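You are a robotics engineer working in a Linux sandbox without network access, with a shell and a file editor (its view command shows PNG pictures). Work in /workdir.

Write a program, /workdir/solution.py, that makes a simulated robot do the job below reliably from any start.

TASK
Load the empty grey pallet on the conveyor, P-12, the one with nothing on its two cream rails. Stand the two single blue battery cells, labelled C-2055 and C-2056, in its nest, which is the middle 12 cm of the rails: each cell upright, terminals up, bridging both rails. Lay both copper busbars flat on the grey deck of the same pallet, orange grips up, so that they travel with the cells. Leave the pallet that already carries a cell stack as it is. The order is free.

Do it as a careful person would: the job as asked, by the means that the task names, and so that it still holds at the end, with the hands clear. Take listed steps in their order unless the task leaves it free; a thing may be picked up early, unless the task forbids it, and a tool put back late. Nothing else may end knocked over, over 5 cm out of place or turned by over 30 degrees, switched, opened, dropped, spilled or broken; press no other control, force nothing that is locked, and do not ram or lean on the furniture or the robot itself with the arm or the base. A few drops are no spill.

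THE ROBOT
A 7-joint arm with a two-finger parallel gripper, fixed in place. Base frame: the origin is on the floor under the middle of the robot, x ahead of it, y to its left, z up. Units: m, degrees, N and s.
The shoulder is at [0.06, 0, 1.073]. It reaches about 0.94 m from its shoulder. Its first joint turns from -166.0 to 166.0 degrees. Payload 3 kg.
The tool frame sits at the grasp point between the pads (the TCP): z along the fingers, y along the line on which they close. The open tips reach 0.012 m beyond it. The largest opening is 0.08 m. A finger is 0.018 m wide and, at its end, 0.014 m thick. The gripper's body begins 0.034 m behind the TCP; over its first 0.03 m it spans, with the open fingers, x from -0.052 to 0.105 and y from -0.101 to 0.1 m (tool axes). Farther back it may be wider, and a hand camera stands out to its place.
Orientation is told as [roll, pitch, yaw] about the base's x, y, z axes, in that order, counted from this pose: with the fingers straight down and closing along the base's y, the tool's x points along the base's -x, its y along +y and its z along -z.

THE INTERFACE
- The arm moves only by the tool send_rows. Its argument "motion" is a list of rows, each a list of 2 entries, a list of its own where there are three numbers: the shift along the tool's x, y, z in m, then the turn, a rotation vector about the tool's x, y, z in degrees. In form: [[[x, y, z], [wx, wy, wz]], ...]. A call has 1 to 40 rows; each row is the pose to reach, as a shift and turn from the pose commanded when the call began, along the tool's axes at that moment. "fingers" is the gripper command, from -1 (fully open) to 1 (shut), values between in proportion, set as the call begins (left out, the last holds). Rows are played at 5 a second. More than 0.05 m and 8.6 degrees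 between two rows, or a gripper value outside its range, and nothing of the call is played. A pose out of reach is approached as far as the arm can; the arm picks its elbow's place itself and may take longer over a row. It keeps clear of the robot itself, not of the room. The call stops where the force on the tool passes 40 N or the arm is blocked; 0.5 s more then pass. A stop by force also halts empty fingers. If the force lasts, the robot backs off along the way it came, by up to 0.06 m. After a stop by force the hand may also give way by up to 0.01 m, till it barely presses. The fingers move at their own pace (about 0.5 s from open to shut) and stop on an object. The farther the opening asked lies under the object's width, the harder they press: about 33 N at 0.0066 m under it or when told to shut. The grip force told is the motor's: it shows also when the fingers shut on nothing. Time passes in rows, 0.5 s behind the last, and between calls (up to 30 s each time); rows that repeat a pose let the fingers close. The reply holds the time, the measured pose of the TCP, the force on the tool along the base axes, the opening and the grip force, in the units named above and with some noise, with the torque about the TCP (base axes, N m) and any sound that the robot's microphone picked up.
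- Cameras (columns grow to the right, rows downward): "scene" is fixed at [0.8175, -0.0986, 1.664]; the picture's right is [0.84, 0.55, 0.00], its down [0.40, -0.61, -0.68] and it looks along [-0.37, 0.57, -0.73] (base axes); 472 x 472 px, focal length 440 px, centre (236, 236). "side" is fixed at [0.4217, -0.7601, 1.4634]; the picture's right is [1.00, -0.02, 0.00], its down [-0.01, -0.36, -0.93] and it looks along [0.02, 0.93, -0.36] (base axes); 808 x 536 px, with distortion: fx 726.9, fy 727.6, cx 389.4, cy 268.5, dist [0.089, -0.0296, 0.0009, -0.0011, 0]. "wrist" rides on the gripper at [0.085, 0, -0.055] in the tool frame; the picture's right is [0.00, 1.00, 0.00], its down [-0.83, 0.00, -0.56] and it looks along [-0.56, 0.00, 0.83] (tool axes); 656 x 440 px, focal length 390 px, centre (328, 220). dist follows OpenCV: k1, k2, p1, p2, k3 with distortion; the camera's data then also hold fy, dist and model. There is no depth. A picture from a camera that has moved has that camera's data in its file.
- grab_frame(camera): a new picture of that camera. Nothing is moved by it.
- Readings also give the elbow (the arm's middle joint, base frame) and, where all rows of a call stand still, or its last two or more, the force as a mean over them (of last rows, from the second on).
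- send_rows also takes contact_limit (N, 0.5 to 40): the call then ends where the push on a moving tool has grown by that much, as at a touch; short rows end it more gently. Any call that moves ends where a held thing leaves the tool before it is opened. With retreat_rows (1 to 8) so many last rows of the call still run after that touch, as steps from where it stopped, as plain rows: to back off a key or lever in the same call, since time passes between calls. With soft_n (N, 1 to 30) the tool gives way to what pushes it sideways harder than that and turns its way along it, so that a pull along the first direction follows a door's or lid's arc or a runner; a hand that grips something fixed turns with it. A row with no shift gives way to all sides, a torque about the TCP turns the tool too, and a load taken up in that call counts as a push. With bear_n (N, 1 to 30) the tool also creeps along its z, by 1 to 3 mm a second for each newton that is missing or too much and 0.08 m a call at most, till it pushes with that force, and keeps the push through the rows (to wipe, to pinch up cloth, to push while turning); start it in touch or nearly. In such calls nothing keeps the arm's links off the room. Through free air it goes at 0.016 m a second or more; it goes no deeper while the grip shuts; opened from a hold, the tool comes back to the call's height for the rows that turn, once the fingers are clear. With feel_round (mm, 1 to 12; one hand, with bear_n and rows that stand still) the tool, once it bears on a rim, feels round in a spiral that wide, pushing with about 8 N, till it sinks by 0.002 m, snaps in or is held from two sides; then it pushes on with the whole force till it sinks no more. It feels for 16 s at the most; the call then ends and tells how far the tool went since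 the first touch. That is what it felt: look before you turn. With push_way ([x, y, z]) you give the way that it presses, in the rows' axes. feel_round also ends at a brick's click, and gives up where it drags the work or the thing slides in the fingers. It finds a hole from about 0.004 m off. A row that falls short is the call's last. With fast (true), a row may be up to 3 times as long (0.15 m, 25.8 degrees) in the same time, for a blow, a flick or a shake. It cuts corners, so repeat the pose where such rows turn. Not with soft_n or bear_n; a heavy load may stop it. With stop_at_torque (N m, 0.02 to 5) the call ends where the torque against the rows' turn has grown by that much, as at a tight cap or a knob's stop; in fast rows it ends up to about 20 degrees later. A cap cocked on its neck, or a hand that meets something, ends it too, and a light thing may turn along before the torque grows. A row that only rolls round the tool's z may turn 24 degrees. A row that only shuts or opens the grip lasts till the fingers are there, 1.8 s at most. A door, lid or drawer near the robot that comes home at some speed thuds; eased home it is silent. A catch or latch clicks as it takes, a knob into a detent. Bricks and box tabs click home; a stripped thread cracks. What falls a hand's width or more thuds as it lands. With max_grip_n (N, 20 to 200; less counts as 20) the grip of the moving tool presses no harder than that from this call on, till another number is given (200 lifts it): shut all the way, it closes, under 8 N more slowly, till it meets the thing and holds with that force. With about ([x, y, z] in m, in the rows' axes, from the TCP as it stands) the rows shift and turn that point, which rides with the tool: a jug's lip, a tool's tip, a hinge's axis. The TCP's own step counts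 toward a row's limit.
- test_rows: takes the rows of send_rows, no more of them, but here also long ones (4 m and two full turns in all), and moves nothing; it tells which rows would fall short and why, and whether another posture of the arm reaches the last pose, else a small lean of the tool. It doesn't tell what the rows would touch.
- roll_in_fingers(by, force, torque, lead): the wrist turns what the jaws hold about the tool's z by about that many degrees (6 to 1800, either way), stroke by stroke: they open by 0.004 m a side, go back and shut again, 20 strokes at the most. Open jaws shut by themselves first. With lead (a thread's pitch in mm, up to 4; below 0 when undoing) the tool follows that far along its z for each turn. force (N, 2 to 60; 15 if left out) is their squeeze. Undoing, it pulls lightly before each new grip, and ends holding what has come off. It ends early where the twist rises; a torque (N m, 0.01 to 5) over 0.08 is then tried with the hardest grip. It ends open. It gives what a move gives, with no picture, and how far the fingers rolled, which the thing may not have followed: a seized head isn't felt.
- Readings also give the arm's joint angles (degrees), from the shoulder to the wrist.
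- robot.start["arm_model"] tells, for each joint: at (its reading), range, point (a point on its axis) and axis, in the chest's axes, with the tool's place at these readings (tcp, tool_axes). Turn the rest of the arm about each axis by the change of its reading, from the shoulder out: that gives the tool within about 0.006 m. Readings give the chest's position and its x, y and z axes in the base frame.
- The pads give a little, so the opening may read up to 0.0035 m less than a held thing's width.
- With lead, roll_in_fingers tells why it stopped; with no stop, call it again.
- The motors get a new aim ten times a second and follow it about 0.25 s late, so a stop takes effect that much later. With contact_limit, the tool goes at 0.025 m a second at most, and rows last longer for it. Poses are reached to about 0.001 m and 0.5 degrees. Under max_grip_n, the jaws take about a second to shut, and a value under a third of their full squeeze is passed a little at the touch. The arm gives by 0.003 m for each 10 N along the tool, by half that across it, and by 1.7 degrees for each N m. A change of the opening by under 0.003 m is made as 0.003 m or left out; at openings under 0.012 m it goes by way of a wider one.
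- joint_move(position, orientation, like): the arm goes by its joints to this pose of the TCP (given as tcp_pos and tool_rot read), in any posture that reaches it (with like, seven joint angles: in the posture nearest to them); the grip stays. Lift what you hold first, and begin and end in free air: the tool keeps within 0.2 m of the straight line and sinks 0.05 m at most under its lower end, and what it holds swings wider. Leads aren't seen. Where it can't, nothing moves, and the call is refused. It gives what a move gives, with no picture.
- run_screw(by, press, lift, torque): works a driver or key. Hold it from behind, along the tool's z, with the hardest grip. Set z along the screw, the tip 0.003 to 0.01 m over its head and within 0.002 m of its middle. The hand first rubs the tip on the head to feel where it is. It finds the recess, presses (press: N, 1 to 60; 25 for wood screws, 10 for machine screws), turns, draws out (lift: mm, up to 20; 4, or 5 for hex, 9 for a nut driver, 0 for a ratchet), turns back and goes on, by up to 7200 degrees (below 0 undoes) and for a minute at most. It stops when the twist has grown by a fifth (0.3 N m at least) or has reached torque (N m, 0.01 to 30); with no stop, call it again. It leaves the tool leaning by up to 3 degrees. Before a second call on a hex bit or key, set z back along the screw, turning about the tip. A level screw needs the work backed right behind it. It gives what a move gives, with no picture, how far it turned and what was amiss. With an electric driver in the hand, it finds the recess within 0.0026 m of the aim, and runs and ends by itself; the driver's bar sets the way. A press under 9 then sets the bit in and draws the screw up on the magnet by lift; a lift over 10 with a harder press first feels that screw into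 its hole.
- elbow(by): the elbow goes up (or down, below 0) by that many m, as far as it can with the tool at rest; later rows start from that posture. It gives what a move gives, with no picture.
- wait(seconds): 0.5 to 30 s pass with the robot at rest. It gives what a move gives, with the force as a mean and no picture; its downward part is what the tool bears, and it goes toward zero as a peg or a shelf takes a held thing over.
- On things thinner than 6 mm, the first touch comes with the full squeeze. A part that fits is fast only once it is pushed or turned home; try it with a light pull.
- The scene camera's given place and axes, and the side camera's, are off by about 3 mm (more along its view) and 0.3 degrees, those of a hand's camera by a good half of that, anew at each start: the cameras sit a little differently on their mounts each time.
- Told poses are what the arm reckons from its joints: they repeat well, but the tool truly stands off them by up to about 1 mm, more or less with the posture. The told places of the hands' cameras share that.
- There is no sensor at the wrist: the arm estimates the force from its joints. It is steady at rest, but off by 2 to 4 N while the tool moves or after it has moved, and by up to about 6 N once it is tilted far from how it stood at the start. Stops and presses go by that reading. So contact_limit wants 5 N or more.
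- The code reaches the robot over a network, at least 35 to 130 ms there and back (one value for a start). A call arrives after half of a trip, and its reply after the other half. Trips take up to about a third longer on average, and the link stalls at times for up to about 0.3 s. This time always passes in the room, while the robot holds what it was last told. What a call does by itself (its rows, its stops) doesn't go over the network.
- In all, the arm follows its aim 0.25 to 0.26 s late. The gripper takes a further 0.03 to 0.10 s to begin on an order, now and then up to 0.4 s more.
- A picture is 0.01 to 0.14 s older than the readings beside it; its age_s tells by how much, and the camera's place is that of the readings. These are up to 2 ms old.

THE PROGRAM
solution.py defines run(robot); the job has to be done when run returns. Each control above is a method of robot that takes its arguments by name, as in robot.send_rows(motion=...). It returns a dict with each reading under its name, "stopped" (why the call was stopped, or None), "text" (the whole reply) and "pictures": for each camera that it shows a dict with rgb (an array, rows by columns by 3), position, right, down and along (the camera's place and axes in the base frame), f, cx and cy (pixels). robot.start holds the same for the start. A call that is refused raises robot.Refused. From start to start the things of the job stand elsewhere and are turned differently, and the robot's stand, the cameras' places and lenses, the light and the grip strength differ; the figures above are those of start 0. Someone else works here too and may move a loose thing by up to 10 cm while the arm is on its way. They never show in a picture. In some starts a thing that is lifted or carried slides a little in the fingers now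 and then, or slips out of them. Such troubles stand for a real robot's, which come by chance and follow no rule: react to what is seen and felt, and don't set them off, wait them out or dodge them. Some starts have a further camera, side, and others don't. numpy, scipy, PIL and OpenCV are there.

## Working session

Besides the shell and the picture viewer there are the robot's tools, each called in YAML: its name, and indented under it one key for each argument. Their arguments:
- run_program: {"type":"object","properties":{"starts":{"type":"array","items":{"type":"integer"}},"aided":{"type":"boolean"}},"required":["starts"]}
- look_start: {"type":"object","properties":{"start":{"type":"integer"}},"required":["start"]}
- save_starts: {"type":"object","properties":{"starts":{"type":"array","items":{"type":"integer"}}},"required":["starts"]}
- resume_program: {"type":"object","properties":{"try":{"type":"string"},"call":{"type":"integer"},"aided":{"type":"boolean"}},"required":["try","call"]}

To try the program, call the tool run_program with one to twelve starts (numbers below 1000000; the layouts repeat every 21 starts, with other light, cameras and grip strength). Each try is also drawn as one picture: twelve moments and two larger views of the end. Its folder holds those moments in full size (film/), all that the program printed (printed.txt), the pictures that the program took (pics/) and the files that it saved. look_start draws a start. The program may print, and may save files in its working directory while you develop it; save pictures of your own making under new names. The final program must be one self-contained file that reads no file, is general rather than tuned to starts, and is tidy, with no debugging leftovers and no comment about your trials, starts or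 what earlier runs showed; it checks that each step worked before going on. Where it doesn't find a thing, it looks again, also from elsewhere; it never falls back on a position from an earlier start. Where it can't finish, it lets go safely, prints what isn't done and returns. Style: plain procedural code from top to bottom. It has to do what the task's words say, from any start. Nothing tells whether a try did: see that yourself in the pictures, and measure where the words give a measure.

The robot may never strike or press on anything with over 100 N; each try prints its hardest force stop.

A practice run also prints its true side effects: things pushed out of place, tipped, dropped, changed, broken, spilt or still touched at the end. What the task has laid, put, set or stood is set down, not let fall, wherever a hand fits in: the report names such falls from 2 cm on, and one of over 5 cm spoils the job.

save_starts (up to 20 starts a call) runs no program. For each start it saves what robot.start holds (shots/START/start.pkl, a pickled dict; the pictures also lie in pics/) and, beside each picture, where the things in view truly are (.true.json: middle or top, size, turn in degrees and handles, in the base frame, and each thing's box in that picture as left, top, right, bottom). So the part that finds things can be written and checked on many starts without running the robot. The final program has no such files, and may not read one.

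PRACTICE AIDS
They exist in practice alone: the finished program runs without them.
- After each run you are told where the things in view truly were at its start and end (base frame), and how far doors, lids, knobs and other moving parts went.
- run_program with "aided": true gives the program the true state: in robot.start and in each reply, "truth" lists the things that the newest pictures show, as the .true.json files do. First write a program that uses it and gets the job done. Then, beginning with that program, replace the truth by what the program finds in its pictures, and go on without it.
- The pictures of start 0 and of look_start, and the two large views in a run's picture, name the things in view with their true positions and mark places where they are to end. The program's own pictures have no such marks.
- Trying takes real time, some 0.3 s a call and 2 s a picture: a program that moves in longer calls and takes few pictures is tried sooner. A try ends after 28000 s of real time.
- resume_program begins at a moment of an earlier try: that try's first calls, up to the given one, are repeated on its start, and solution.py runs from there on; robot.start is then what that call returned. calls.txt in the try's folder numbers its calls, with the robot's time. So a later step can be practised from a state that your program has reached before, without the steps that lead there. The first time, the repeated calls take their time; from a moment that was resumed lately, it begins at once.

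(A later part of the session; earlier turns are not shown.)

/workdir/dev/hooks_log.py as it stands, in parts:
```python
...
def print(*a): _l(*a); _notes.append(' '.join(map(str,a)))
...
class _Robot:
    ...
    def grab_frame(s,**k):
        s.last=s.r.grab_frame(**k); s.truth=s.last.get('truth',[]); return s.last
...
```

View /workdir/runs/049_start403/film.png

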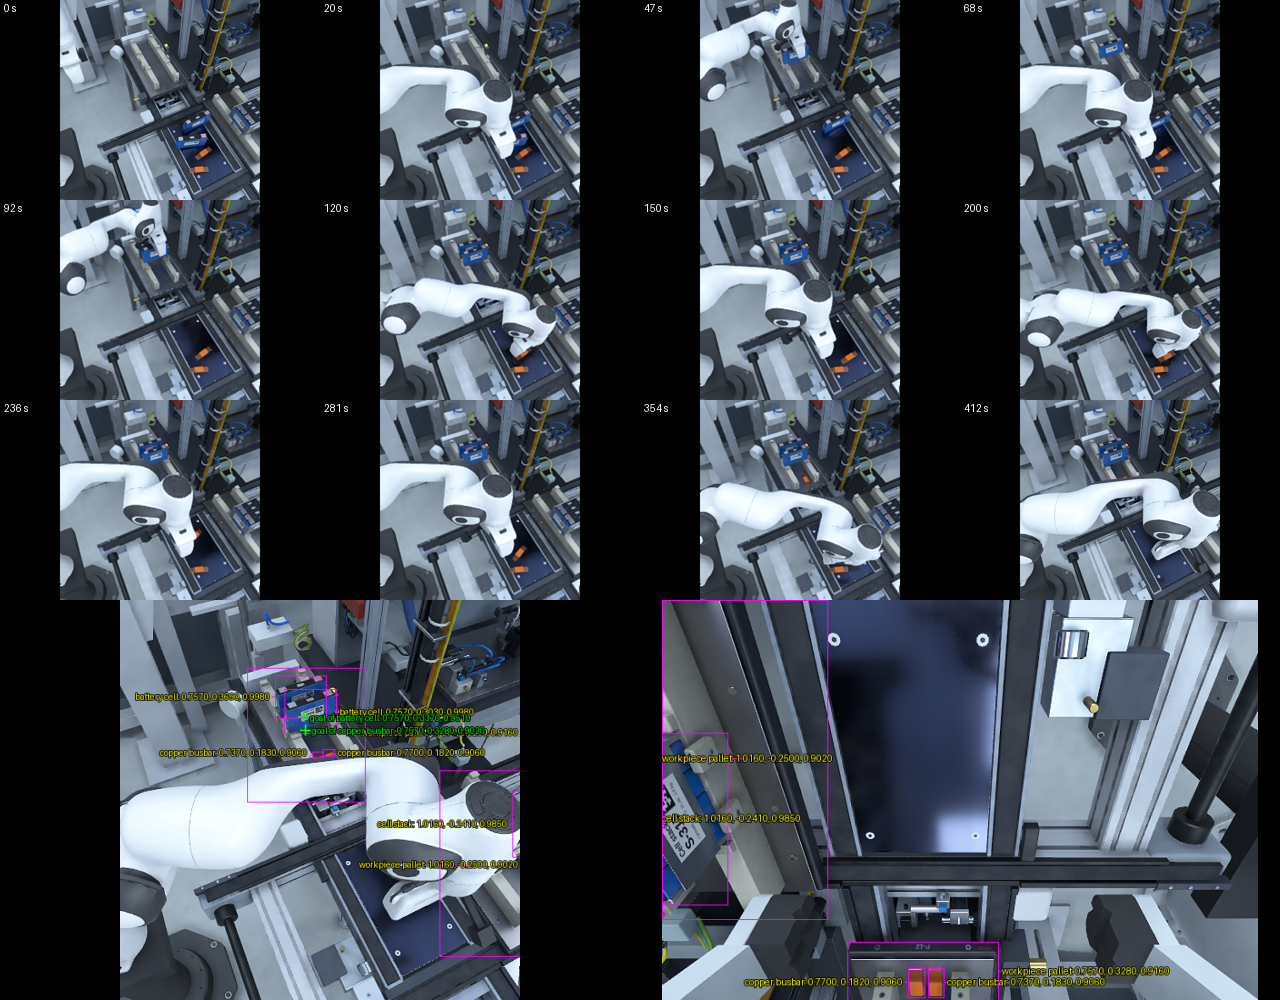

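```bash
cd /workdir && for s in 401 402 403 405 408 409 410; do echo "== $s"; python - <<PY
rows=[l.split() for l in open('runs/049_start$s/calls.txt')]
t0=0;out=[]
for r in rows:
    t=float(r[1]); k=r[3]
    out.append('|'+r[0]+'|' if k=='grab_frame' else ('J' if k=='joint_move' else '')+f'{t-t0:.1f}')
    t0=t
print(' '.join(out))
PY
done; ls runs/049_start403/pics | head -60 | paste -s -d' '; cat dev/hooks_log.py
```

```text
== 401
|1| 2.6 4.4 |4| 4.4 |6| 4.5 |8| J4.2 4.3 |11| 8.8 |13| 2.6 2.6 2.4 1.4 |18| 2.4 1.4 2.0 2.2 3.4 |24| 6.4 |26| 8.5 |28| 3.5 2.4 2.4 1.4 |33| 3.0 |35| 5.4 1.3 |38| 1.8 3.0 1.2 2.0 2.4 1.6 |45| 6.5 |47| J5.9 5.1 |50| 2.7 2.4 2.4 1.6 1.6 4.8 4.0 1.6 1.9 3.3 3.5 |62| 7.3 |64| 7.4 |66| 3.1 2.6 2.3 1.4 |71| 3.0 |73| 5.2 |75| 1.9 2.1 1.3 1.2 2.5 1.4 2.0 2.2 1.8 |85| 6.8 |87| 6.2 |89| 2.5 3.5 2.2 1.4 1.9 4.8 1.4 1.3 3.0 1.4 2.0 3.6 2.0 |103| 8.6 |105| 6.9 |107| 2.5 3.6 2.3 1.4 1.9 4.9 1.4 1.2 2.7 1.2 1.8 3.4 2.0 |121|
== 402
|1| 5.5 |3| 4.3 |5| 4.5 |7| J4.3 4.0 |10| 9.0 |12| 3.2 2.4 2.4 1.4 |17| 3.0 |19| 5.7 1.4 |22| 1.8 3.1 1.4 2.0 2.4 2.0 |29| 7.6 |31| 7.7 |33| 2.6 2.6 2.3 1.4 |38| 3.0 |40| 5.1 |42| 2.0 3.0 1.4 2.0 2.4 1.8 |49| 7.7 |51| 8.6 1.4 |54| 2.3 3.5 2.2 1.4 2.7 5.0 1.3 1.2 2.8 1.4 1.8 3.6 2.2 |68| 7.3 |70| J5.9 4.9 2.0 |74| 4.4 1.0 1.4 3.0 2.2 1.4 1.9 2.3 1.6 2.0 3.3 4.4 |87| 8.5 |89| 6.5 |91| 2.5 3.6 2.4 1.4 1.9 2.9 1.6 2.0 3.2 3.8 |102| 7.4 |104| 7.7 3.2 |107| 2.3 3.4 2.4 1.5 1.4 3.2 1.4 2.0 4.1 5.0 3.2 |119| 7.3 |121| 3.9 3.8 |124| 8.1 4.8 1.6 |128| 3.0 3.7 2.4 1.5 1.4 3.2 1.2 2.0 4.2 5.0 3.0 |140| 7.8 |142| 6.1 |144| 2.5 3.6 2.2 1.4 1.9 4.2 1.2 2.7 1.5 1.4 2.3 1.5 1.4 2.6 1.6 1.4 2.0 3.4 2.0 |164| 9.0 |166| 3.9 3.8 |169| 7.6 2.2 |172|
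== 403
|1| 4.7 |3| 4.5 |5| 4.5 |7| 6.2 |9| 8.8 |11| 2.5 2.6 2.3 1.4 |16| 3.2 |18| 5.4 1.6 |21| 1.9 2.9 1.2 1.9 3.1 1.3 |28| 6.8 |30| 7.7 |32| 2.5 2.3 2.4 1.3 |37| 3.0 |39| 5.1 |41| 1.9 3.0 1.3 2.0 2.4 1.5 |48| 6.9 |50| 8.2 |52| 2.6 3.3 2.4 1.3 1.8 1.5 1.8 3.2 4.2 |62| 8.5 |64| J6.0 4.6 |67| 2.6 3.3 2.4 1.3 1.5 1.5 2.0 3.6 4.4 |77| 7.5 |79| 9.2 |81| 2.4 3.5 2.2 1.4 1.8 2.3 1.4 1.9 3.2 3.6 |92| 7.1 |94| 5.2 3.8 |97| 7.1 |99| 2.5 3.5 2.2 1.4 1.5 1.8 4.4 3.7 |108| 7.1 |110| 5.6 3.7 |113| 8.8 2.2 |116| 9.1 2.5 |119| 2.5 3.5 2.2 1.3 1.9 4.8 1.4 2.5 1.4 1.9 3.4 2.1 |132| 8.8 |134| 8.1 1.2 |137| 2.5 3.5 2.2 1.4 2.4 5.1 1.4 1.3 3.1 1.3 2.0 3.4 1.9 |151| 8.5 |153| 3.8 3.8 |156| 6.8 2.2 |159|
== 405
|1| 5.3 |3| 4.4 |5| 4.5 |7| 6.5 |9| 8.7 |11| 2.5 2.5 2.2 1.4 |16| 2.2 1.4 1.9 2.8 3.6 |22| 6.4 |24| 8.6 |26| 2.5 2.4 2.3 1.4 |31| 2.2 1.3 2.0 2.6 3.6 |37| 5.7 |39| 8.0 |41| 2.5 2.4 2.4 1.3 |46| 3.0 |48| 5.3 0.9 |51| 1.9 3.0 2.0 2.0 2.3 1.8 |58| 7.1 |60| 6.9 |62| 2.5 2.4 2.2 1.3 |67| 3.0 |69| 5.5 0.9 |72| 2.0 2.8 1.3 2.0 2.2 1.8 |79| 7.2 |81| 6.9 |83| 2.6 3.5 2.4 1.4 1.8 2.6 1.5 2.0 3.4 4.0 |94| 7.3 |96| J4.8 3.2 |99| 2.4 3.6 2.2 1.3 1.8 4.6 1.3 3.0 1.3 2.0 3.4 2.1 |112| 7.8 |114| 6.9 |116| 3.5 3.6 2.1 1.4 1.4 2.7 1.2 2.7 1.4 1.7 4.4 3.7 |129| 8.5 |131| 7.5 |133| 2.5 3.3 2.2 1.6 1.5 1.8 4.2 3.6 |142| 8.2 |144| 5.9 |146| 2.4 3.6 2.2 2.0 2.6 2.0 1.6 2.0 2.6 3.4 |157| 7.6 |159| 5.5 |161| 2.3 3.6 2.1 1.4 2.3 4.4 1.2 2.8 1.1 1.8 3.6 2.1 |174|
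== 408
|1| 5.6 |3| 4.4 |5| 4.7 |7| J3.8 4.3 |10| J8.0 3.3 |13| 3.2 2.4 2.5 1.4 |18| 3.2 |20| 5.7 1.0 |23| 2.2 3.0 1.4 2.1 2.3 1.8 |30| 6.7 |32| 7.4 |34| 2.6 2.5 2.4 1.4 |39| 3.1 |41| 5.4 1.3 |44| 1.9 2.9 1.4 2.0 2.5 2.0 |51| 7.1 |53| 7.9 |55| 2.8 3.6 2.4 1.5 1.8 2.0 1.6 1.8 3.5 4.5 |66| 7.7 |68| 7.4 |70| 2.6 3.4 2.2 2.0 1.8 3.1 1.6 1.9 3.5 3.6 |81| 7.4 |83| J6.0 3.2 |86| 2.5 3.6 2.4 1.5 1.8 3.9 1.4 2.3 1.4 2.0 3.5 2.2 |99| 7.6 |101| 7.7 |103| 4.2 3.5 2.4 1.4 1.5 3.5 1.2 2.9 1.4 2.1 4.2 3.9 |116| 8.5 |118| J6.5 3.6 |121| 2.7 3.6 2.4 1.5 1.8 4.1 1.4 2.7 1.5 2.0 3.5 2.2 |134|
== 409
|1| 4.5 |3| 4.6 |5| 4.5 |7| 6.3 |9| 9.5 |11| 2.4 2.5 2.4 1.3 |16| 2.6 1.3 2.0 2.0 4.1 |22| 6.8 |24| 8.7 |26| 2.5 2.5 2.2 1.5 1.3 4.6 2.0 1.7 3.2 4.4 |37| 6.3 |39| 9.1 |41| 2.5 2.4 2.3 1.4 |46| 2.9 |48| 5.5 1.7 |51| 2.1 2.8 1.6 1.9 2.4 1.7 |58| 7.1 |60| 8.5 |62| 2.9 2.6 2.3 1.6 1.3 4.8 1.7 2.2 1.9 3.2 4.3 |74| 6.6 |76| 9.0 |78| 2.5 2.3 2.4 1.3 |83| 2.9 |85| 5.2 |87| 1.8 2.9 1.7 2.0 2.4 1.7 |94| 6.8 |96| J5.5 4.7 |99| 2.5 3.4 2.1 1.4 2.3 4.8 1.4 1.1 2.6 1.3 1.8 3.5 2.2 |113| 8.9 |115| 8.5 1.0 |118| 2.6 3.3 2.4 1.3 2.3 4.8 1.2 1.3 3.2 1.3 1.8 3.5 2.0 |132|
== 410
|1| 4.2 |3| 4.4 |5| 4.6 |7| 6.5 |9| 8.9 |11| 2.9 2.4 2.4 1.4 |16| 3.2 |18| 5.5 1.2 |21| 2.0 2.9 1.7 2.0 2.4 1.6 |28| 7.9 |30| 8.4 |32| 2.5 2.6 2.4 1.4 |37| 3.1 |39| 5.7 1.4 |42| 2.0 2.9 1.4 2.0 2.4 1.9 |49| 7.6 |51| 6.0 |53| 2.3 3.7 2.4 1.4 1.8 2.9 1.6 1.8 3.4 3.6 |64| 8.0 |66| J7.0 3.0 |69| 2.6 3.6 2.3 1.4 1.8 4.4 1.3 2.8 1.5 2.0 3.6 2.0 |82| 8.7 |84| 6.1 |86| 2.6 3.6 2.6 1.4 1.9 4.8 1.2 1.3 2.5 1.4 2.1 3.4 2.0 |100|
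000_scene.json 000_scene.png 000_side.json 000_side.png 000_wrist.json 000_wrist.png 001_scene.json 001_scene.png 003_wrist.json 003_wrist.png 006_wrist.json 006_wrist.png 008_wrist.json 008_wrist.png 011_wrist.json 011_wrist.png 014_wrist.json 014_wrist.png 020_wrist.json 020_wrist.png 023_wrist.json 023_wrist.png 027_wrist.json 027_wrist.png 036_wrist.json 036_wrist.png 039_wrist.json 039_wrist.png 042_wrist.json 042_wrist.png 048_wrist.json 048_wrist.png 050_wrist.json 050_wrist.png 053_wrist.json 053_wrist.png 062_wrist.json 062_wrist.png 065_wrist.json 065_wrist.png 068_wrist.json 068_wrist.png 080_wrist.json 080_wrist.png 083_wrist.json 083_wrist.png 087_wrist.json 087_wrist.png 099_wrist.json 099_wrist.png 101_wrist.json 101_wrist.png 104_wrist.json 104_wrist.png 117_wrist.json 117_wrist.png 119_wrist.json 119_wrist.png 123_wrist.json 123_wrist.png


# ---- development: pictures, truth and decisions recorded; nothing is changed
import pickle,inspect,time
_log=open('log.txt','w'); _print=print; _rec=[]; _notes=[]
def _l(*a): _print(*a,file=_log,flush=True)
def print(*a): _l(*a); _notes.append(' '.join(map(str,a)))
_NAMES={'battery cell':'cell','copper busbar':'busbar'}
class _Robot:
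    def __init__(s,r): s.r=r; s.last=None; s.truth=r.start.get('truth',[])
    def __getattr__(s,k): return getattr(s.r,k)
    def grab_frame(s,**k):
        s.last=s.r.grab_frame(**k); s.truth=s.last.get('truth',[]); return s.last
_look=look
def look(job):
    v=_look(job); R=job['robot']; p=R.last['pictures']['wrist']
    rec={k:x for k,x in p.items() if k!='rgb'}; rec['png']=cv2.imencode('.png',p['rgb'][:,:,::-1])[1].tobytes()
    rec.update(truth=R.truth,tag=inspect.stack()[1].function,hand=hand_pose(job),opening=job['reply']['opening'],pallet=job.get('pallet'),bias=job['bias'],t=job['reply']['t'],joints=job['reply']['joint angles'])
    _rec.append(rec); _l('pic',len(_rec)-1,rec['tag'],job['reply']['t'],np.round(job['reply']['joint angles']).astype(int).tolist())
    return v
def _show(job,t):
    L=inv(job['pallet'])@t['pose']; s='%s %s yaw %d tilt %d sc %.2f'%(t['kind'],(L[:3,3]*1000).round().astype(int).tolist(),heading(L[:3,0]),np.degrees(np.arccos(np.clip(L[2,2],-1,1))),t.get('score',0))
    T=[x for r in _rec[-3:][::-1] for x in r['truth'] if _NAMES.get(x['name'])==t['kind'] and norm(np.array(x['centre'])-t['pose'][:3,3])<0.02]
    if T: s+=' err %s/%d'%(((t['pose'][:3,3]-T[0]['centre'])*1000).round().astype(int).tolist(),T[0]['tilt'])
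    return s
_find_pallet=find_pallet
def find_pallet(job):
    ok=_find_pallet(job); n=[t for t in job['robot'].start.get('truth',[]) if t['name']=='pallet P-12 nest']
    if ok and n:
        d=inv(pose(*n[0]['top'][:2],0,yaw=n[0]['yaw']))@job['pallet']; _l('pallet err',(d[:2,3]*1000).round(1),round(heading(d[:3,0]),2),'bias',(job['bias']*1000).round(1))
    return ok
_sight=sight_pallet
def sight_pallet(job,place):
    p=_sight(job,place); n=[t for t in job['robot'].start.get('truth',[]) if t['name']=='pallet P-12 nest']
    if n and p is not None:
        d=inv(pose(*n[0]['top'][:2],0,yaw=n[0]['yaw']))@p; _l('sight err',(d[:3,3]*1000).round(1),round(heading(d[:3,0]),2))
    else: _l('sight',p is not None)
    return p
_survey=survey
def survey(job,n):
    _survey(job,n)
    for t in job['things']: _l('   ',_show(job,t),'IN' if in_place(job,t) else '')
_plan_step=plan_step
def plan_step(job,t):
    p=_plan_step(job,t); _l('   close',_show(job,t))
    if p: _l('   plan',[round(a) for a in Rotation.from_matrix((inv(job['pallet'])@p['pick'])[:3,:3]).as_euler('xyz',degrees=True)],p['width'],round(p['opening'],3),'cost %.1f'%p['cost'],p['action'] if p['action']!='carry' else ((inv(job['pallet'])@p['goal'])[:2,3]*1000).round())
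    return p
_held=measure_held
def measure_held(view,hand,held,a,d):
    h=_held(view,hand,held,a,d); _rec[-1].update(held=held,kind='cell')
    T=[np.array(x['centre']) for x in _rec[-1]['truth'] if x['name']=='battery cell' and norm(np.array(x['centre'])-hand[:3,3])<0.09]
    c=h@inv(held)
    _l('   held','DOUBT' if h is held else '',((h-held)[:3:2,3]*1000).round(1),'pitch %.1f'%np.degrees(np.arcsin(c[2,0])),'true',[((transform(inv(hand),x)-held[:3,3])[::2]*1000).round(1) for x in T])
    if h is held: _notes.append('doubt')
    return h
_follow=follow
def follow(job,path,**o):
    ok=_follow(job,path,**o); h=hand_pose(job)
    e=(h[:3,3]-path[-1][:3,3])*1000
    if (not ok or norm(e)>2.5) and job.get('pallet') is not None: _l('   follow',ok,e.round(1),(job['reply']['stopped'] or '')[:50],((inv(job['pallet'])@h)[:3,3]*1000).round(),job['reply']['contact_force'],o)
    return ok
_run=run
def run(robot):
    try: _run(_Robot(robot))
    finally:
        pickle.dump(_rec,open('rec.pkl','wb')); _print(' | '.join(n.replace('The ','').replace(' is not in the fingers.',' lost').replace(' is not where it was seen.',' unseen').replace('hand met something on its way down to the','met') for n in _notes if not n.startswith('Done'))[:300])
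_pivot=pivot
_setf=set_fingers
def set_fingers(job,opening,force=200):
    o=_setf(job,opening,force)
    if opening==0: _l('   plan-shut %.1f'%(o*1000))
    return o
```

run_program:
  starts: [412,413,414,415,416,417,418,419,420,421,422,423]

```text
start 412: the program ran to its end; ended at 214 s after 86 calls; force stops 0; side effects: none; picture: runs/050_start412/film.png
truly, at the start (base frame, m): copper busbar middle [0.683, -0.481, 0.859], turned 46.0 degrees; workpiece pallet middle [0.757, 0.228, 0.916], turned 0.0 degrees; copper busbar middle [0.753, -0.395, 0.858], turned -169.0 degrees; battery cell middle [0.737, -0.243, 0.898], turned -166.0 degrees; pallet P-12 nest top [0.757, 0.237, 0.951], turned 0.0 degrees; battery cell middle [0.8, -0.3, 0.9], turned 0.0 degrees
truly, at the end (base frame, m): copper busbar middle [0.787, 0.108, 0.906], turned 92.0 degrees; workpiece pallet middle [0.757, 0.228, 0.916], turned 0.0 degrees; copper busbar middle [0.737, 0.084, 0.906], turned -90.0 degrees; battery cell middle [0.756, 0.204, 0.998], turned 180.0 degrees; pallet P-12 nest top [0.757, 0.237, 0.951], turned 0.0 degrees; battery cell middle [0.757, 0.273, 0.998], turned 0.0 degrees
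Done: 2 of 2 cells stand in the nest.
Done: 2 of 2 busbars lie on the deck.

start 413: the program ran to its end; ended at 281 s after 115 calls; force stops 0; side effects: none; picture: runs/050_start413/film.png
truly, at the start (base frame, m): copper busbar middle [0.782, 0.238, 0.858], turned -162.0 degrees; workpiece pallet middle [0.339, 0.732, 0.916], turned 45.0 degrees; copper busbar middle [0.729, 0.319, 0.858], turned 153.0 degrees; battery cell middle [0.627, 0.401, 0.9], turned 45.0 degrees; pallet P-12 nest top [0.332, 0.738, 0.951], turned 45.0 degrees; battery cell middle [0.775, 0.375, 0.899], turned -51.0 degrees
truly, at the end (base frame, m): copper busbar middle [0.428, 0.613, 0.906], turned -45.0 degrees; workpiece pallet middle [0.339, 0.732, 0.916], turned 45.0 degrees; copper busbar middle [0.451, 0.638, 0.906], turned 135.0 degrees; battery cell middle [0.309, 0.76, 0.998], turned 45.0 degrees; pallet P-12 nest top [0.332, 0.738, 0.951], turned 45.0 degrees; battery cell middle [0.357, 0.713, 0.998], turned 45.0 degrees
The busbar is not in the fingers.
Done: 2 of 2 cells stand in the nest.
Done: 2 of 2 busbars lie on the deck.

start 414: the program ran to its end; ended at 248 s after 102 calls; force stops 0; side effects: none; picture: runs/050_start414/film.png
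truly, at the start (base frame, m): copper busbar middle [0.762, 0.043, 0.859], turned 124.0 degrees; workpiece pallet middle [0.339, 0.59, 0.916], turned 45.0 degrees; copper busbar middle [0.884, 0.112, 0.859], turned 178.0 degrees; battery cell middle [0.803, 0.181, 0.9], turned -160.0 degrees; pallet P-12 nest top [0.332, 0.597, 0.951], turned 45.0 degrees; battery cell middle [0.668, 0.296, 0.9], turned 14.0 degrees
truly, at the end (base frame, m): copper busbar middle [0.449, 0.498, 0.906], turned 135.0 degrees; workpiece pallet middle [0.339, 0.59, 0.916], turned 45.0 degrees; copper busbar middle [0.426, 0.474, 0.906], turned 135.0 degrees; battery cell middle [0.307, 0.622, 0.998], turned -135.0 degrees; pallet P-12 nest top [0.332, 0.597, 0.951], turned 45.0 degrees; battery cell middle [0.356, 0.574, 0.998], turned 45.0 degrees
Done: 2 of 2 cells stand in the nest.
Done: 2 of 2 busbars lie on the deck.

start 415: the program ran to its end; ended at 246 s after 101 calls; force stops 0; side effects: none; picture: runs/050_start415/film.png
truly, at the start (base frame, m): copper busbar middle [0.645, -0.423, 0.859], turned 33.0 degrees; workpiece pallet middle [0.707, 0.278, 0.916], turned 0.0 degrees; copper busbar middle [0.791, -0.44, 0.86], turned 133.0 degrees; battery cell middle [0.78, -0.195, 0.9], turned -70.0 degrees; pallet P-12 nest top [0.707, 0.287, 0.951], turned 0.0 degrees; battery cell middle [0.736, -0.304, 0.9], turned 5.0 degrees
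truly, at the end (base frame, m): copper busbar middle [0.718, 0.133, 0.906], turned 90.0 degrees; workpiece pallet middle [0.707, 0.278, 0.916], turned 0.0 degrees; copper busbar middle [0.685, 0.133, 0.906], turned -90.0 degrees; battery cell middle [0.705, 0.253, 0.998], turned 0.0 degrees; pallet P-12 nest top [0.707, 0.287, 0.951], turned 0.0 degrees; battery cell middle [0.706, 0.321, 0.998], turned 0.0 degrees
Done: 2 of 2 cells stand in the nest.
Done: 2 of 2 busbars lie on the deck.

start 416: the program ran to its end; ended at 352 s after 146 calls; force stops 0; side effects: none; picture: runs/050_start416/film.png
truly, at the start (base frame, m): copper busbar middle [0.712, 0.244, 0.858], turned 140.0 degrees; workpiece pallet middle [0.339, 0.732, 0.916], turned 45.0 degrees; copper busbar middle [0.744, 0.319, 0.858], turned 119.0 degrees; battery cell middle [0.673, 0.461, 0.9], turned -133.0 degrees; pallet P-12 nest top [0.332, 0.738, 0.951], turned 45.0 degrees; battery cell middle [0.817, 0.319, 0.898], turned -45.0 degrees
truly, at the end (base frame, m): copper busbar middle [0.427, 0.616, 0.906], turned 134.0 degrees; workpiece pallet middle [0.339, 0.732, 0.916], turned 45.0 degrees; copper busbar middle [0.451, 0.639, 0.906], turned 135.0 degrees; battery cell middle [0.356, 0.714, 0.998], turned -135.0 degrees; pallet P-12 nest top [0.332, 0.738, 0.951], turned 45.0 degrees; battery cell middle [0.308, 0.762, 0.998], turned 45.0 degrees
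The cell is not in the fingers.
The cell is not in the fingers.
Done: 2 of 2 cells stand in the nest.
Done: 2 of 2 busbars lie on the deck.

start 417: the program ran to its end; ended at 245 s after 102 calls; force stops 0; side effects: none; picture: runs/050_start417/film.png
truly, at the start (base frame, m): copper busbar middle [0.82, 0.059, 0.858], turned -145.0 degrees; workpiece pallet middle [0.339, 0.59, 0.916], turned 45.0 degrees; copper busbar middle [0.836, 0.16, 0.858], turned -49.0 degrees; battery cell middle [0.657, 0.262, 0.898], turned 45.0 degrees; pallet P-12 nest top [0.332, 0.597, 0.951], turned 45.0 degrees; battery cell middle [0.672, 0.171, 0.9], turned -130.0 degrees
truly, at the end (base frame, m): copper busbar middle [0.428, 0.473, 0.906], turned -45.0 degrees; workpiece pallet middle [0.339, 0.59, 0.916], turned 45.0 degrees; copper busbar middle [0.452, 0.497, 0.906], turned -45.0 degrees; battery cell middle [0.31, 0.619, 0.998], turned 45.0 degrees; pallet P-12 nest top [0.332, 0.597, 0.951], turned 45.0 degrees; battery cell middle [0.358, 0.572, 0.998], turned -135.0 degrees
The busbar is not in the fingers.
Done: 2 of 2 cells stand in the nest.
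Done: 2 of 2 busbars lie on the deck.

start 418: the program ran to its end; ended at 264 s after 106 calls; force stops 0; side effects: none; picture: runs/050_start418/film.png
truly, at the start (base frame, m): copper busbar middle [0.663, -0.403, 0.858], turned 99.0 degrees; workpiece pallet middle [0.707, 0.278, 0.916], turned 0.0 degrees; copper busbar middle [0.75, -0.341, 0.858], turned 75.0 degrees; battery cell middle [0.672, -0.16, 0.9], turned 0.0 degrees; pallet P-12 nest top [0.707, 0.287, 0.951], turned 0.0 degrees; battery cell middle [0.713, -0.236, 0.9], turned 165.0 degrees
truly, at the end (base frame, m): copper busbar middle [0.689, 0.132, 0.906], turned 90.0 degrees; workpiece pallet middle [0.707, 0.278, 0.916], turned 0.0 degrees; copper busbar middle [0.72, 0.132, 0.906], turned 90.0 degrees; battery cell middle [0.707, 0.251, 0.998], turned 0.0 degrees; pallet P-12 nest top [0.707, 0.287, 0.951], turned 0.0 degrees; battery cell middle [0.707, 0.32, 0.998], turned -180.0 degrees; cell stack middle [0.966, -0.291, 0.985], turned 0.0 degrees; workpiece pallet middle [0.966, -0.3, 0.902], turned 0.0 degrees
The busbar is not in the fingers.
Done: 2 of 2 cells stand in the nest.
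Done: 2 of 2 busbars lie on the deck.

start 419: the program ran to its end; ended at 229 s after 96 calls; force stops 0; side effects: none; picture: runs/050_start419/film.png
truly, at the start (base frame, m): copper busbar middle [0.769, -0.344, 0.858], turned 77.0 degrees; workpiece pallet middle [0.757, 0.278, 0.916], turned 0.0 degrees; copper busbar middle [0.681, -0.389, 0.859], turned 64.0 degrees; battery cell middle [0.661, -0.257, 0.9], turned 124.0 degrees; pallet P-12 nest top [0.757, 0.287, 0.951], turned 0.0 degrees; battery cell middle [0.811, -0.182, 0.9], turned -129.0 degrees
truly, at the end (base frame, m): copper busbar middle [0.738, 0.132, 0.906], turned 90.0 degrees; workpiece pallet middle [0.757, 0.278, 0.916], turned 0.0 degrees; copper busbar middle [0.77, 0.132, 0.906], turned 89.0 degrees; battery cell middle [0.757, 0.32, 0.998], turned 180.0 degrees; pallet P-12 nest top [0.757, 0.287, 0.951], turned 0.0 degrees; battery cell middle [0.757, 0.252, 0.998], turned 180.0 degrees
The busbar is not in the fingers.
Done: 2 of 2 cells stand in the nest.
Done: 2 of 2 busbars lie on the deck.

start 420: the program ran to its end; ended at 198 s after 86 calls; force stops 0; side effects: none; picture: runs/050_start420/film.png
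truly, at the start (base frame, m): copper busbar middle [0.688, 0.194, 0.859], turned -149.0 degrees; workpiece pallet middle [0.268, 0.732, 0.916], turned 45.0 degrees; copper busbar middle [0.784, 0.323, 0.86], turned -85.0 degrees; battery cell middle [0.58, 0.366, 0.9], turned -126.0 degrees; pallet P-12 nest top [0.262, 0.738, 0.951], turned 45.0 degrees; battery cell middle [0.661, 0.35, 0.9], turned -137.0 degrees
truly, at the end (base frame, m): copper busbar middle [0.358, 0.618, 0.906], turned -45.0 degrees; workpiece pallet middle [0.268, 0.732, 0.916], turned 45.0 degrees; copper busbar middle [0.379, 0.639, 0.906], turned -45.0 degrees; battery cell middle [0.285, 0.715, 0.998], turned -135.0 degrees; pallet P-12 nest top [0.262, 0.738, 0.951], turned 45.0 degrees; battery cell middle [0.237, 0.763, 0.998], turned -135.0 degrees
Done: 2 of 2 cells stand in the nest.
Done: 2 of 2 busbars lie on the deck.

start 421: the program ran to its end; ended at 254 s after 102 calls; force stops 0; side effects: none; picture: runs/050_start421/film.png
truly, at the start (base frame, m): copper busbar middle [0.772, -0.487, 0.858], turned -6.0 degrees; workpiece pallet middle [0.757, 0.228, 0.916], turned 0.0 degrees; copper busbar middle [0.682, -0.388, 0.859], turned 131.0 degrees; battery cell middle [0.776, -0.218, 0.9], turned -168.0 degrees; pallet P-12 nest top [0.757, 0.237, 0.951], turned 0.0 degrees; battery cell middle [0.772, -0.287, 0.9], turned -7.0 degrees
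truly, at the end (base frame, m): copper busbar middle [0.739, 0.083, 0.906], turned 90.0 degrees; workpiece pallet middle [0.757, 0.228, 0.916], turned 0.0 degrees; copper busbar middle [0.769, 0.083, 0.906], turned 90.0 degrees; battery cell middle [0.757, 0.271, 0.998], turned -180.0 degrees; pallet P-12 nest top [0.757, 0.237, 0.951], turned 0.0 degrees; battery cell middle [0.756, 0.203, 0.998], turned 0.0 degrees
Done: 2 of 2 cells stand in the nest.
Done: 2 of 2 busbars lie on the deck.

start 422: the program ran to its end; ended at 350 s after 145 calls; force stops 0; side effects: none; picture: runs/050_start422/film.png
truly, at the start (base frame, m): copper busbar middle [0.721, 0.138, 0.86], turned 152.0 degrees; workpiece pallet middle [0.303, 0.696, 0.916], turned 45.0 degrees; copper busbar middle [0.822, 0.254, 0.859], turned -110.0 degrees; battery cell middle [0.569, 0.343, 0.9], turned 45.0 degrees; pallet P-12 nest top [0.297, 0.703, 0.951], turned 45.0 degrees; battery cell middle [0.695, 0.349, 0.9], turned 66.0 degrees
truly, at the end (base frame, m): copper busbar middle [0.417, 0.602, 0.906], turned 135.0 degrees; workpiece pallet middle [0.303, 0.696, 0.916], turned 45.0 degrees; copper busbar middle [0.392, 0.577, 0.906], turned -45.0 degrees; battery cell middle [0.274, 0.724, 0.998], turned 45.0 degrees; pallet P-12 nest top [0.297, 0.703, 0.951], turned 45.0 degrees; battery cell middle [0.323, 0.677, 0.998], turned 45.0 degrees
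The cell is not in the fingers.
The cell is not in the fingers.
The busbar is not in the fingers.
The busbar is not in the fingers.
Done: 2 of 2 cells stand in the nest.
Done: 2 of 2 busbars lie on the deck.

start 423: the program ran to its end; ended at 239 s after 97 calls; force stops 0; side effects: none; picture: runs/050_start423/film.png
truly, at the start (base frame, m): copper busbar middle [0.774, 0.382, 0.859], turned 68.0 degrees; workpiece pallet middle [0.304, 0.767, 0.916], turned 45.0 degrees; copper busbar middle [0.828, 0.269, 0.859], turned 89.0 degrees; battery cell middle [0.598, 0.441, 0.898], turned -150.0 degrees; pallet P-12 nest top [0.297, 0.774, 0.951], turned 45.0 degrees; battery cell middle [0.611, 0.337, 0.9], turned -118.0 degrees
truly, at the end (base frame, m): copper busbar middle [0.416, 0.673, 0.906], turned -45.0 degrees; workpiece pallet middle [0.304, 0.767, 0.916], turned 45.0 degrees; copper busbar middle [0.393, 0.651, 0.906], turned 135.0 degrees; battery cell middle [0.322, 0.749, 0.998], turned -135.0 degrees; pallet P-12 nest top [0.297, 0.774, 0.951], turned 45.0 degrees; battery cell middle [0.273, 0.796, 0.998], turned -135.0 degrees; cell stack middle [0.889, 0.548, 0.985], turned 45.0 degrees; workpiece pallet middle [0.895, 0.541, 0.902], turned 45.0 degrees
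Done: 2 of 2 cells stand in the nest.
Done: 2 of 2 busbars lie on the deck.
```

```bash
cd /workdir && python - <<'PY'
rows=[l.split() for l in open('runs/050_start412/calls.txt')]
t0=0;out=[]
for r in rows:
    t=float(r[1]); k=r[3]
    out.append('|'+r[0]+'@'+r[1]+'|' if k=='grab_frame' else ('J' if k=='joint_move' else '')+f'{t-t0:.1f}')
    t0=t
print(' '.join(out))
PY
ls runs/050_start412/pics/*.png | xargs -n1 basename | paste -s -d' '; ls runs/050_start412/film; ls runs/048_start323; grep -n "busbar" runs/048_start323/log.txt | cut -c1-160 | tail -30
```

```text
|1@0.1| 5.9 |3@6.1| 4.5 |5@10.7| 4.3 |7@15.1| 6.5 |9@21.7| 7.6 3.8 |12@33.2| 10.8 |14@44.1| 3.3 2.6 2.4 1.4 |19@53.9| 3.1 |21@57.0| 6.2 1.4 |24@64.7| 2.8 3.0 2.2 2.0 2.2 1.6 |31@78.6| 6.1 |33@84.7| 8.0 |35@92.7| 3.5 2.3 2.4 1.6 |40@102.5| 3.1 |42@105.7| 5.2 |44@111.0| 1.6 2.9 1.3 2.0 2.4 1.8 |51@123.1| 7.3 |53@130.5| 6.0 |55@136.6| 2.3 3.6 2.4 1.4 1.8 4.8 1.6 1.4 3.2 1.4 1.9 3.7 1.9 |69@168.1| 8.8 |71@177.0| 7.3 |73@184.4| 2.5 3.4 2.2 1.4 1.9 4.8 1.4 2.8 1.4 1.8 3.7 1.9 |86@213.7|
000_scene.png 000_side.png 000_wrist.png 001_scene.png 004_wrist.png 006_wrist.png 009_wrist.png 012_wrist.png 016_wrist.png 019_wrist.png 025_wrist.png 028_wrist.png 032_wrist.png 041_wrist.png 044_wrist.png 047_wrist.png 053_wrist.png 056_wrist.png 058_wrist.png 067_wrist.png 070_wrist.png 072_wrist.png 090_wrist.png 093_wrist.png 095_wrist.png 111_wrist.png
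00_0s.png
01_6s.png
02_29s.png
03_50s.png
04_70s.png
05_85s.png
06_106s.png
07_119s.png
08_146s.png
09_166s.png
10_201s.png
11_214s.png
calls.txt
film
film.png
log.txt
pics
printed.txt
rec.pkl
solution.py
8:    busbar [-84, -703, 858] yaw 16 tilt 0 sc 0.74 err [0, 1, -2]/2 
9:    busbar [77, -568, 858] yaw -93 tilt 0 sc 0.70 err [1, 4, -1]/6 
25:    busbar [-84, -703, 858] yaw -162 tilt 0 sc 0.72 err [0, 1, -2]/2 
26:    busbar [77, -567, 858] yaw 86 tilt 0 sc 0.72 err [1, 4, -1]/6 
42:    busbar [-84, -703, 858] yaw 17 tilt 0 sc 0.74 err [0, 1, -2]/2 
44:    busbar [76, -568, 858] yaw 85 tilt 0 sc 0.71 err [1, 3, -1]/6 
47:   close busbar [75, -568, 858] yaw 87 tilt 0 sc 0.65 err [0, 2, -1]/6
54:    busbar [-84, -703, 858] yaw 16 tilt 0 sc 0.72 err [0, 1, -2]/2 
55:    busbar [18, -164, 906] yaw -86 tilt 2 sc 0.72 err [-1, 1, 0]/0 IN
59:   close busbar [17, -164, 906] yaw -86 tilt 1 sc 0.50 err [-2, 1, 0]/0
62:The busbar is not in the fingers.
65:    busbar [-84, -703, 858] yaw 16 tilt 0 sc 0.75 err [0, 1, -2]/2 
67:    busbar [32, -94, 910] yaw 91 tilt 3 sc 0.57 err [-3, 0, 4]/0 IN
70:   close busbar [-85, -703, 858] yaw 16 tilt 1 sc 0.69 err [-1, 0, -2]/2
74:The busbar is not in the fingers.
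78:    busbar [-78, -699, 864] yaw 147 tilt 88 sc 0.67 err [1, 1, -2]/90 
79:    busbar [33, -95, 909] yaw 90 tilt 2 sc 0.58 err [-2, 0, 3]/0 IN
82:   close busbar [-80, -698, 866] yaw 147 tilt 89 sc 0.68 err [-1, 1, 1]/90
87:    busbar [-88, -712, 858] yaw -31 tilt 2 sc 0.79 err [0, 2, -2]/2 
89:    busbar [33, -95, 908] yaw -89 tilt 4 sc 0.58 err [-1, 0, 2]/0 IN
92:   close busbar [-90, -712, 858] yaw -31 tilt 1 sc 0.71 err [-1, 0, -2]/2
98:    busbar [33, -95, 908] yaw 91 tilt 3 sc 0.58 err [-2, 0, 2]/0 IN
99:    busbar [-19, -154, 906] yaw 91 tilt 1 sc 0.57 err [0, 1, 0]/0 IN
102:Done: 2 of 2 busbars lie on the deck.
```

View /workdir/runs/050_start412/film.png

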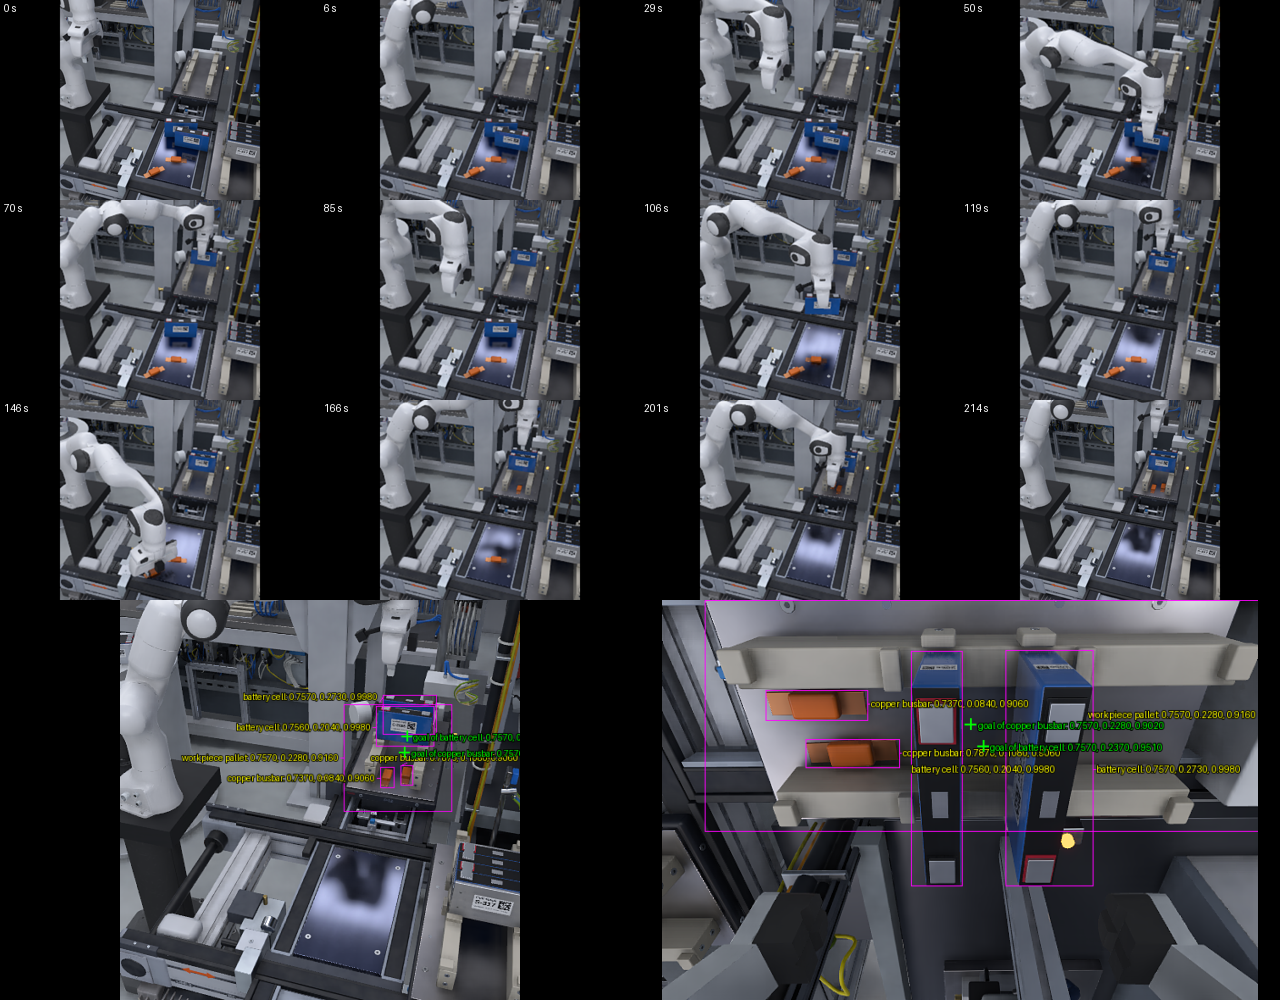

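```bash
cd /workdir && python - <<'PY'
from PIL import Image
n=['072','090','095','111']
im=Image.new('RGB',(1312,880))
for i,k in enumerate(n): im.paste(Image.open(f'runs/050_start412/pics/{k}_wrist.png'),((i%2)*656,(i//2)*440))
im.save('/tmp/s412_four.png')
PY
```

```text
(no output)
```

View /tmp/s412_four.png

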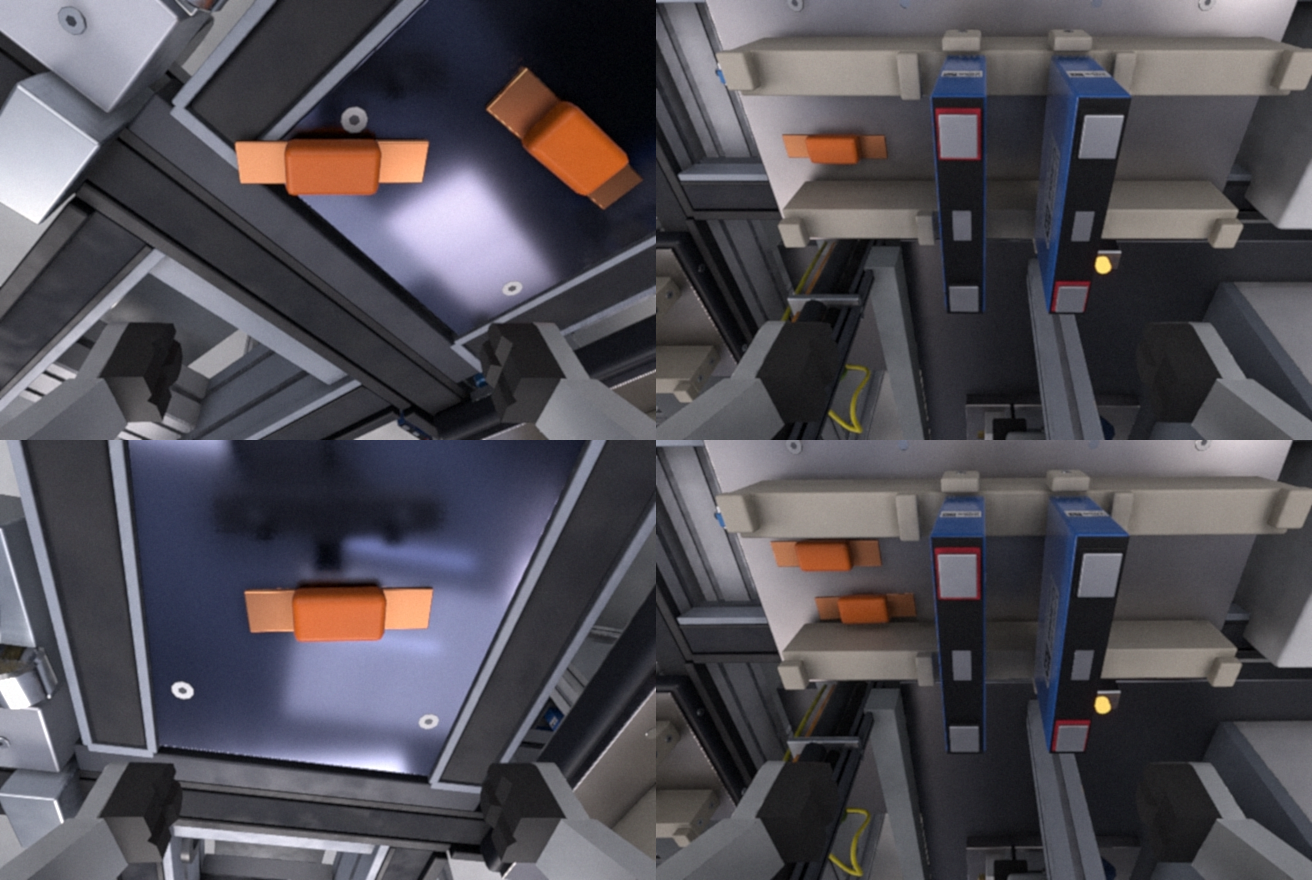

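```bash
cd /workdir && python - <<'PY'
from PIL import Image
im=Image.new('RGB',(1500,560))
for i,k in enumerate(['09_166s','10_201s','11_214s']):
    p=Image.open(f'runs/050_start412/film/{k}.png'); print(p.size)
    w,h=p.size
    im.paste(p.crop((int(w*.56),int(h*.24),int(w*.86),int(h*.576))).resize((500,560),Image.LANCZOS),(i*500,0))
im.save('/tmp/s412_film.png')
PY
```

```text
(640, 400)
(640, 400)
(640, 400)
```

View /tmp/s412_film.png

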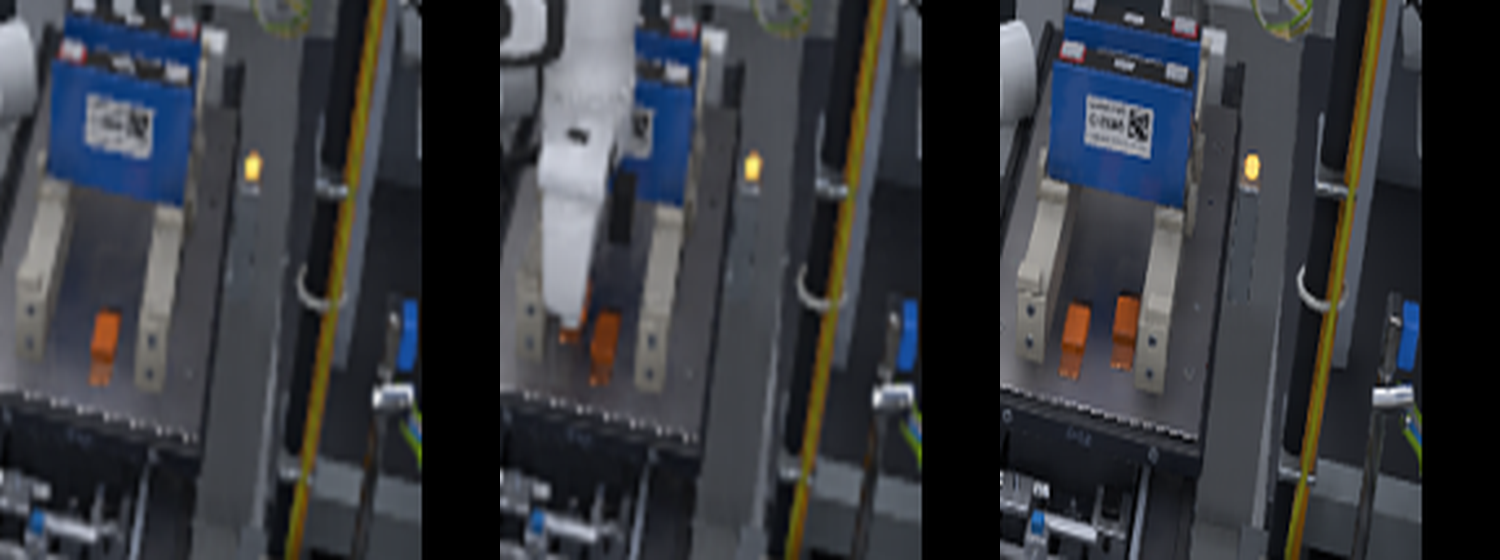

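```bash
cd /workdir && cmp solution.py final_v1.py && cat > solution.py <<'EOF'
def run(robot):
    print(robot.start["t"], robot.start["tcp_pos"], robot.start["opening"])
    reply = robot.grab_frame(camera="wrist")
    print([(t["name"], t.get("centre")) for t in reply.get("truth", []) if "busbar" in t["name"]])
EOF
```

```text
(no output)
```

resume_program:
  try: "runs/050_start412"
  call: 83
  aided: true

```text
start 412: the program ran to its end; ended at 208 s after 1 calls; force stops 0; side effects: none; picture: runs/051_start412/film.png
truly, at the start (base frame, m): copper busbar middle [0.683, -0.481, 0.859], turned 46.0 degrees; workpiece pallet middle [0.757, 0.228, 0.916], turned 0.0 degrees; copper busbar middle [0.753, -0.395, 0.858], turned -169.0 degrees; battery cell middle [0.737, -0.243, 0.898], turned -166.0 degrees; pallet P-12 nest top [0.757, 0.237, 0.951], turned 0.0 degrees; battery cell middle [0.8, -0.3, 0.9], turned 0.0 degrees
truly, at the end (base frame, m): copper busbar middle [0.786, 0.107, 0.906], turned 91.0 degrees; workpiece pallet middle [0.757, 0.228, 0.916], turned 0.0 degrees; copper busbar middle [0.737, 0.084, 0.906], turned -90.0 degrees; battery cell middle [0.756, 0.204, 0.998], turned 180.0 degrees; pallet P-12 nest top [0.757, 0.237, 0.951], turned 0.0 degrees; battery cell middle [0.757, 0.273, 0.998], turned 0.0 degrees
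208.0 [0.737, 0.0841, 0.9779] 0.0563
[('copper busbar', [0.779, 0.098, 0.906]), ('copper busbar', [0.737, 0.084, 0.906])]
```

resume_program:
  try: "runs/050_start412"
  call: 82
  aided: true

```text
start 412: the program ran to its end; ended at 206 s after 1 calls; force stops 0; side effects: none; picture: runs/052_start412/film.png
truly, at the start (base frame, m): copper busbar middle [0.683, -0.481, 0.859], turned 46.0 degrees; workpiece pallet middle [0.757, 0.228, 0.916], turned 0.0 degrees; copper busbar middle [0.753, -0.395, 0.858], turned -169.0 degrees; battery cell middle [0.737, -0.243, 0.898], turned -166.0 degrees; pallet P-12 nest top [0.757, 0.237, 0.951], turned 0.0 degrees; battery cell middle [0.8, -0.3, 0.9], turned 0.0 degrees
truly, at the end (base frame, m): copper busbar middle [0.769, 0.084, 0.906], turned 89.0 degrees; workpiece pallet middle [0.757, 0.228, 0.916], turned 0.0 degrees; copper busbar middle [0.737, 0.084, 0.906], turned -90.0 degrees; battery cell middle [0.756, 0.204, 0.998], turned 180.0 degrees; pallet P-12 nest top [0.757, 0.237, 0.951], turned 0.0 degrees; battery cell middle [0.757, 0.273, 0.998], turned 0.0 degrees
206.2 [0.7372, 0.0842, 0.9179] 0.0563
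[('copper busbar', [0.769, 0.084, 0.906]), ('copper busbar', [0.737, 0.084, 0.906])]
```

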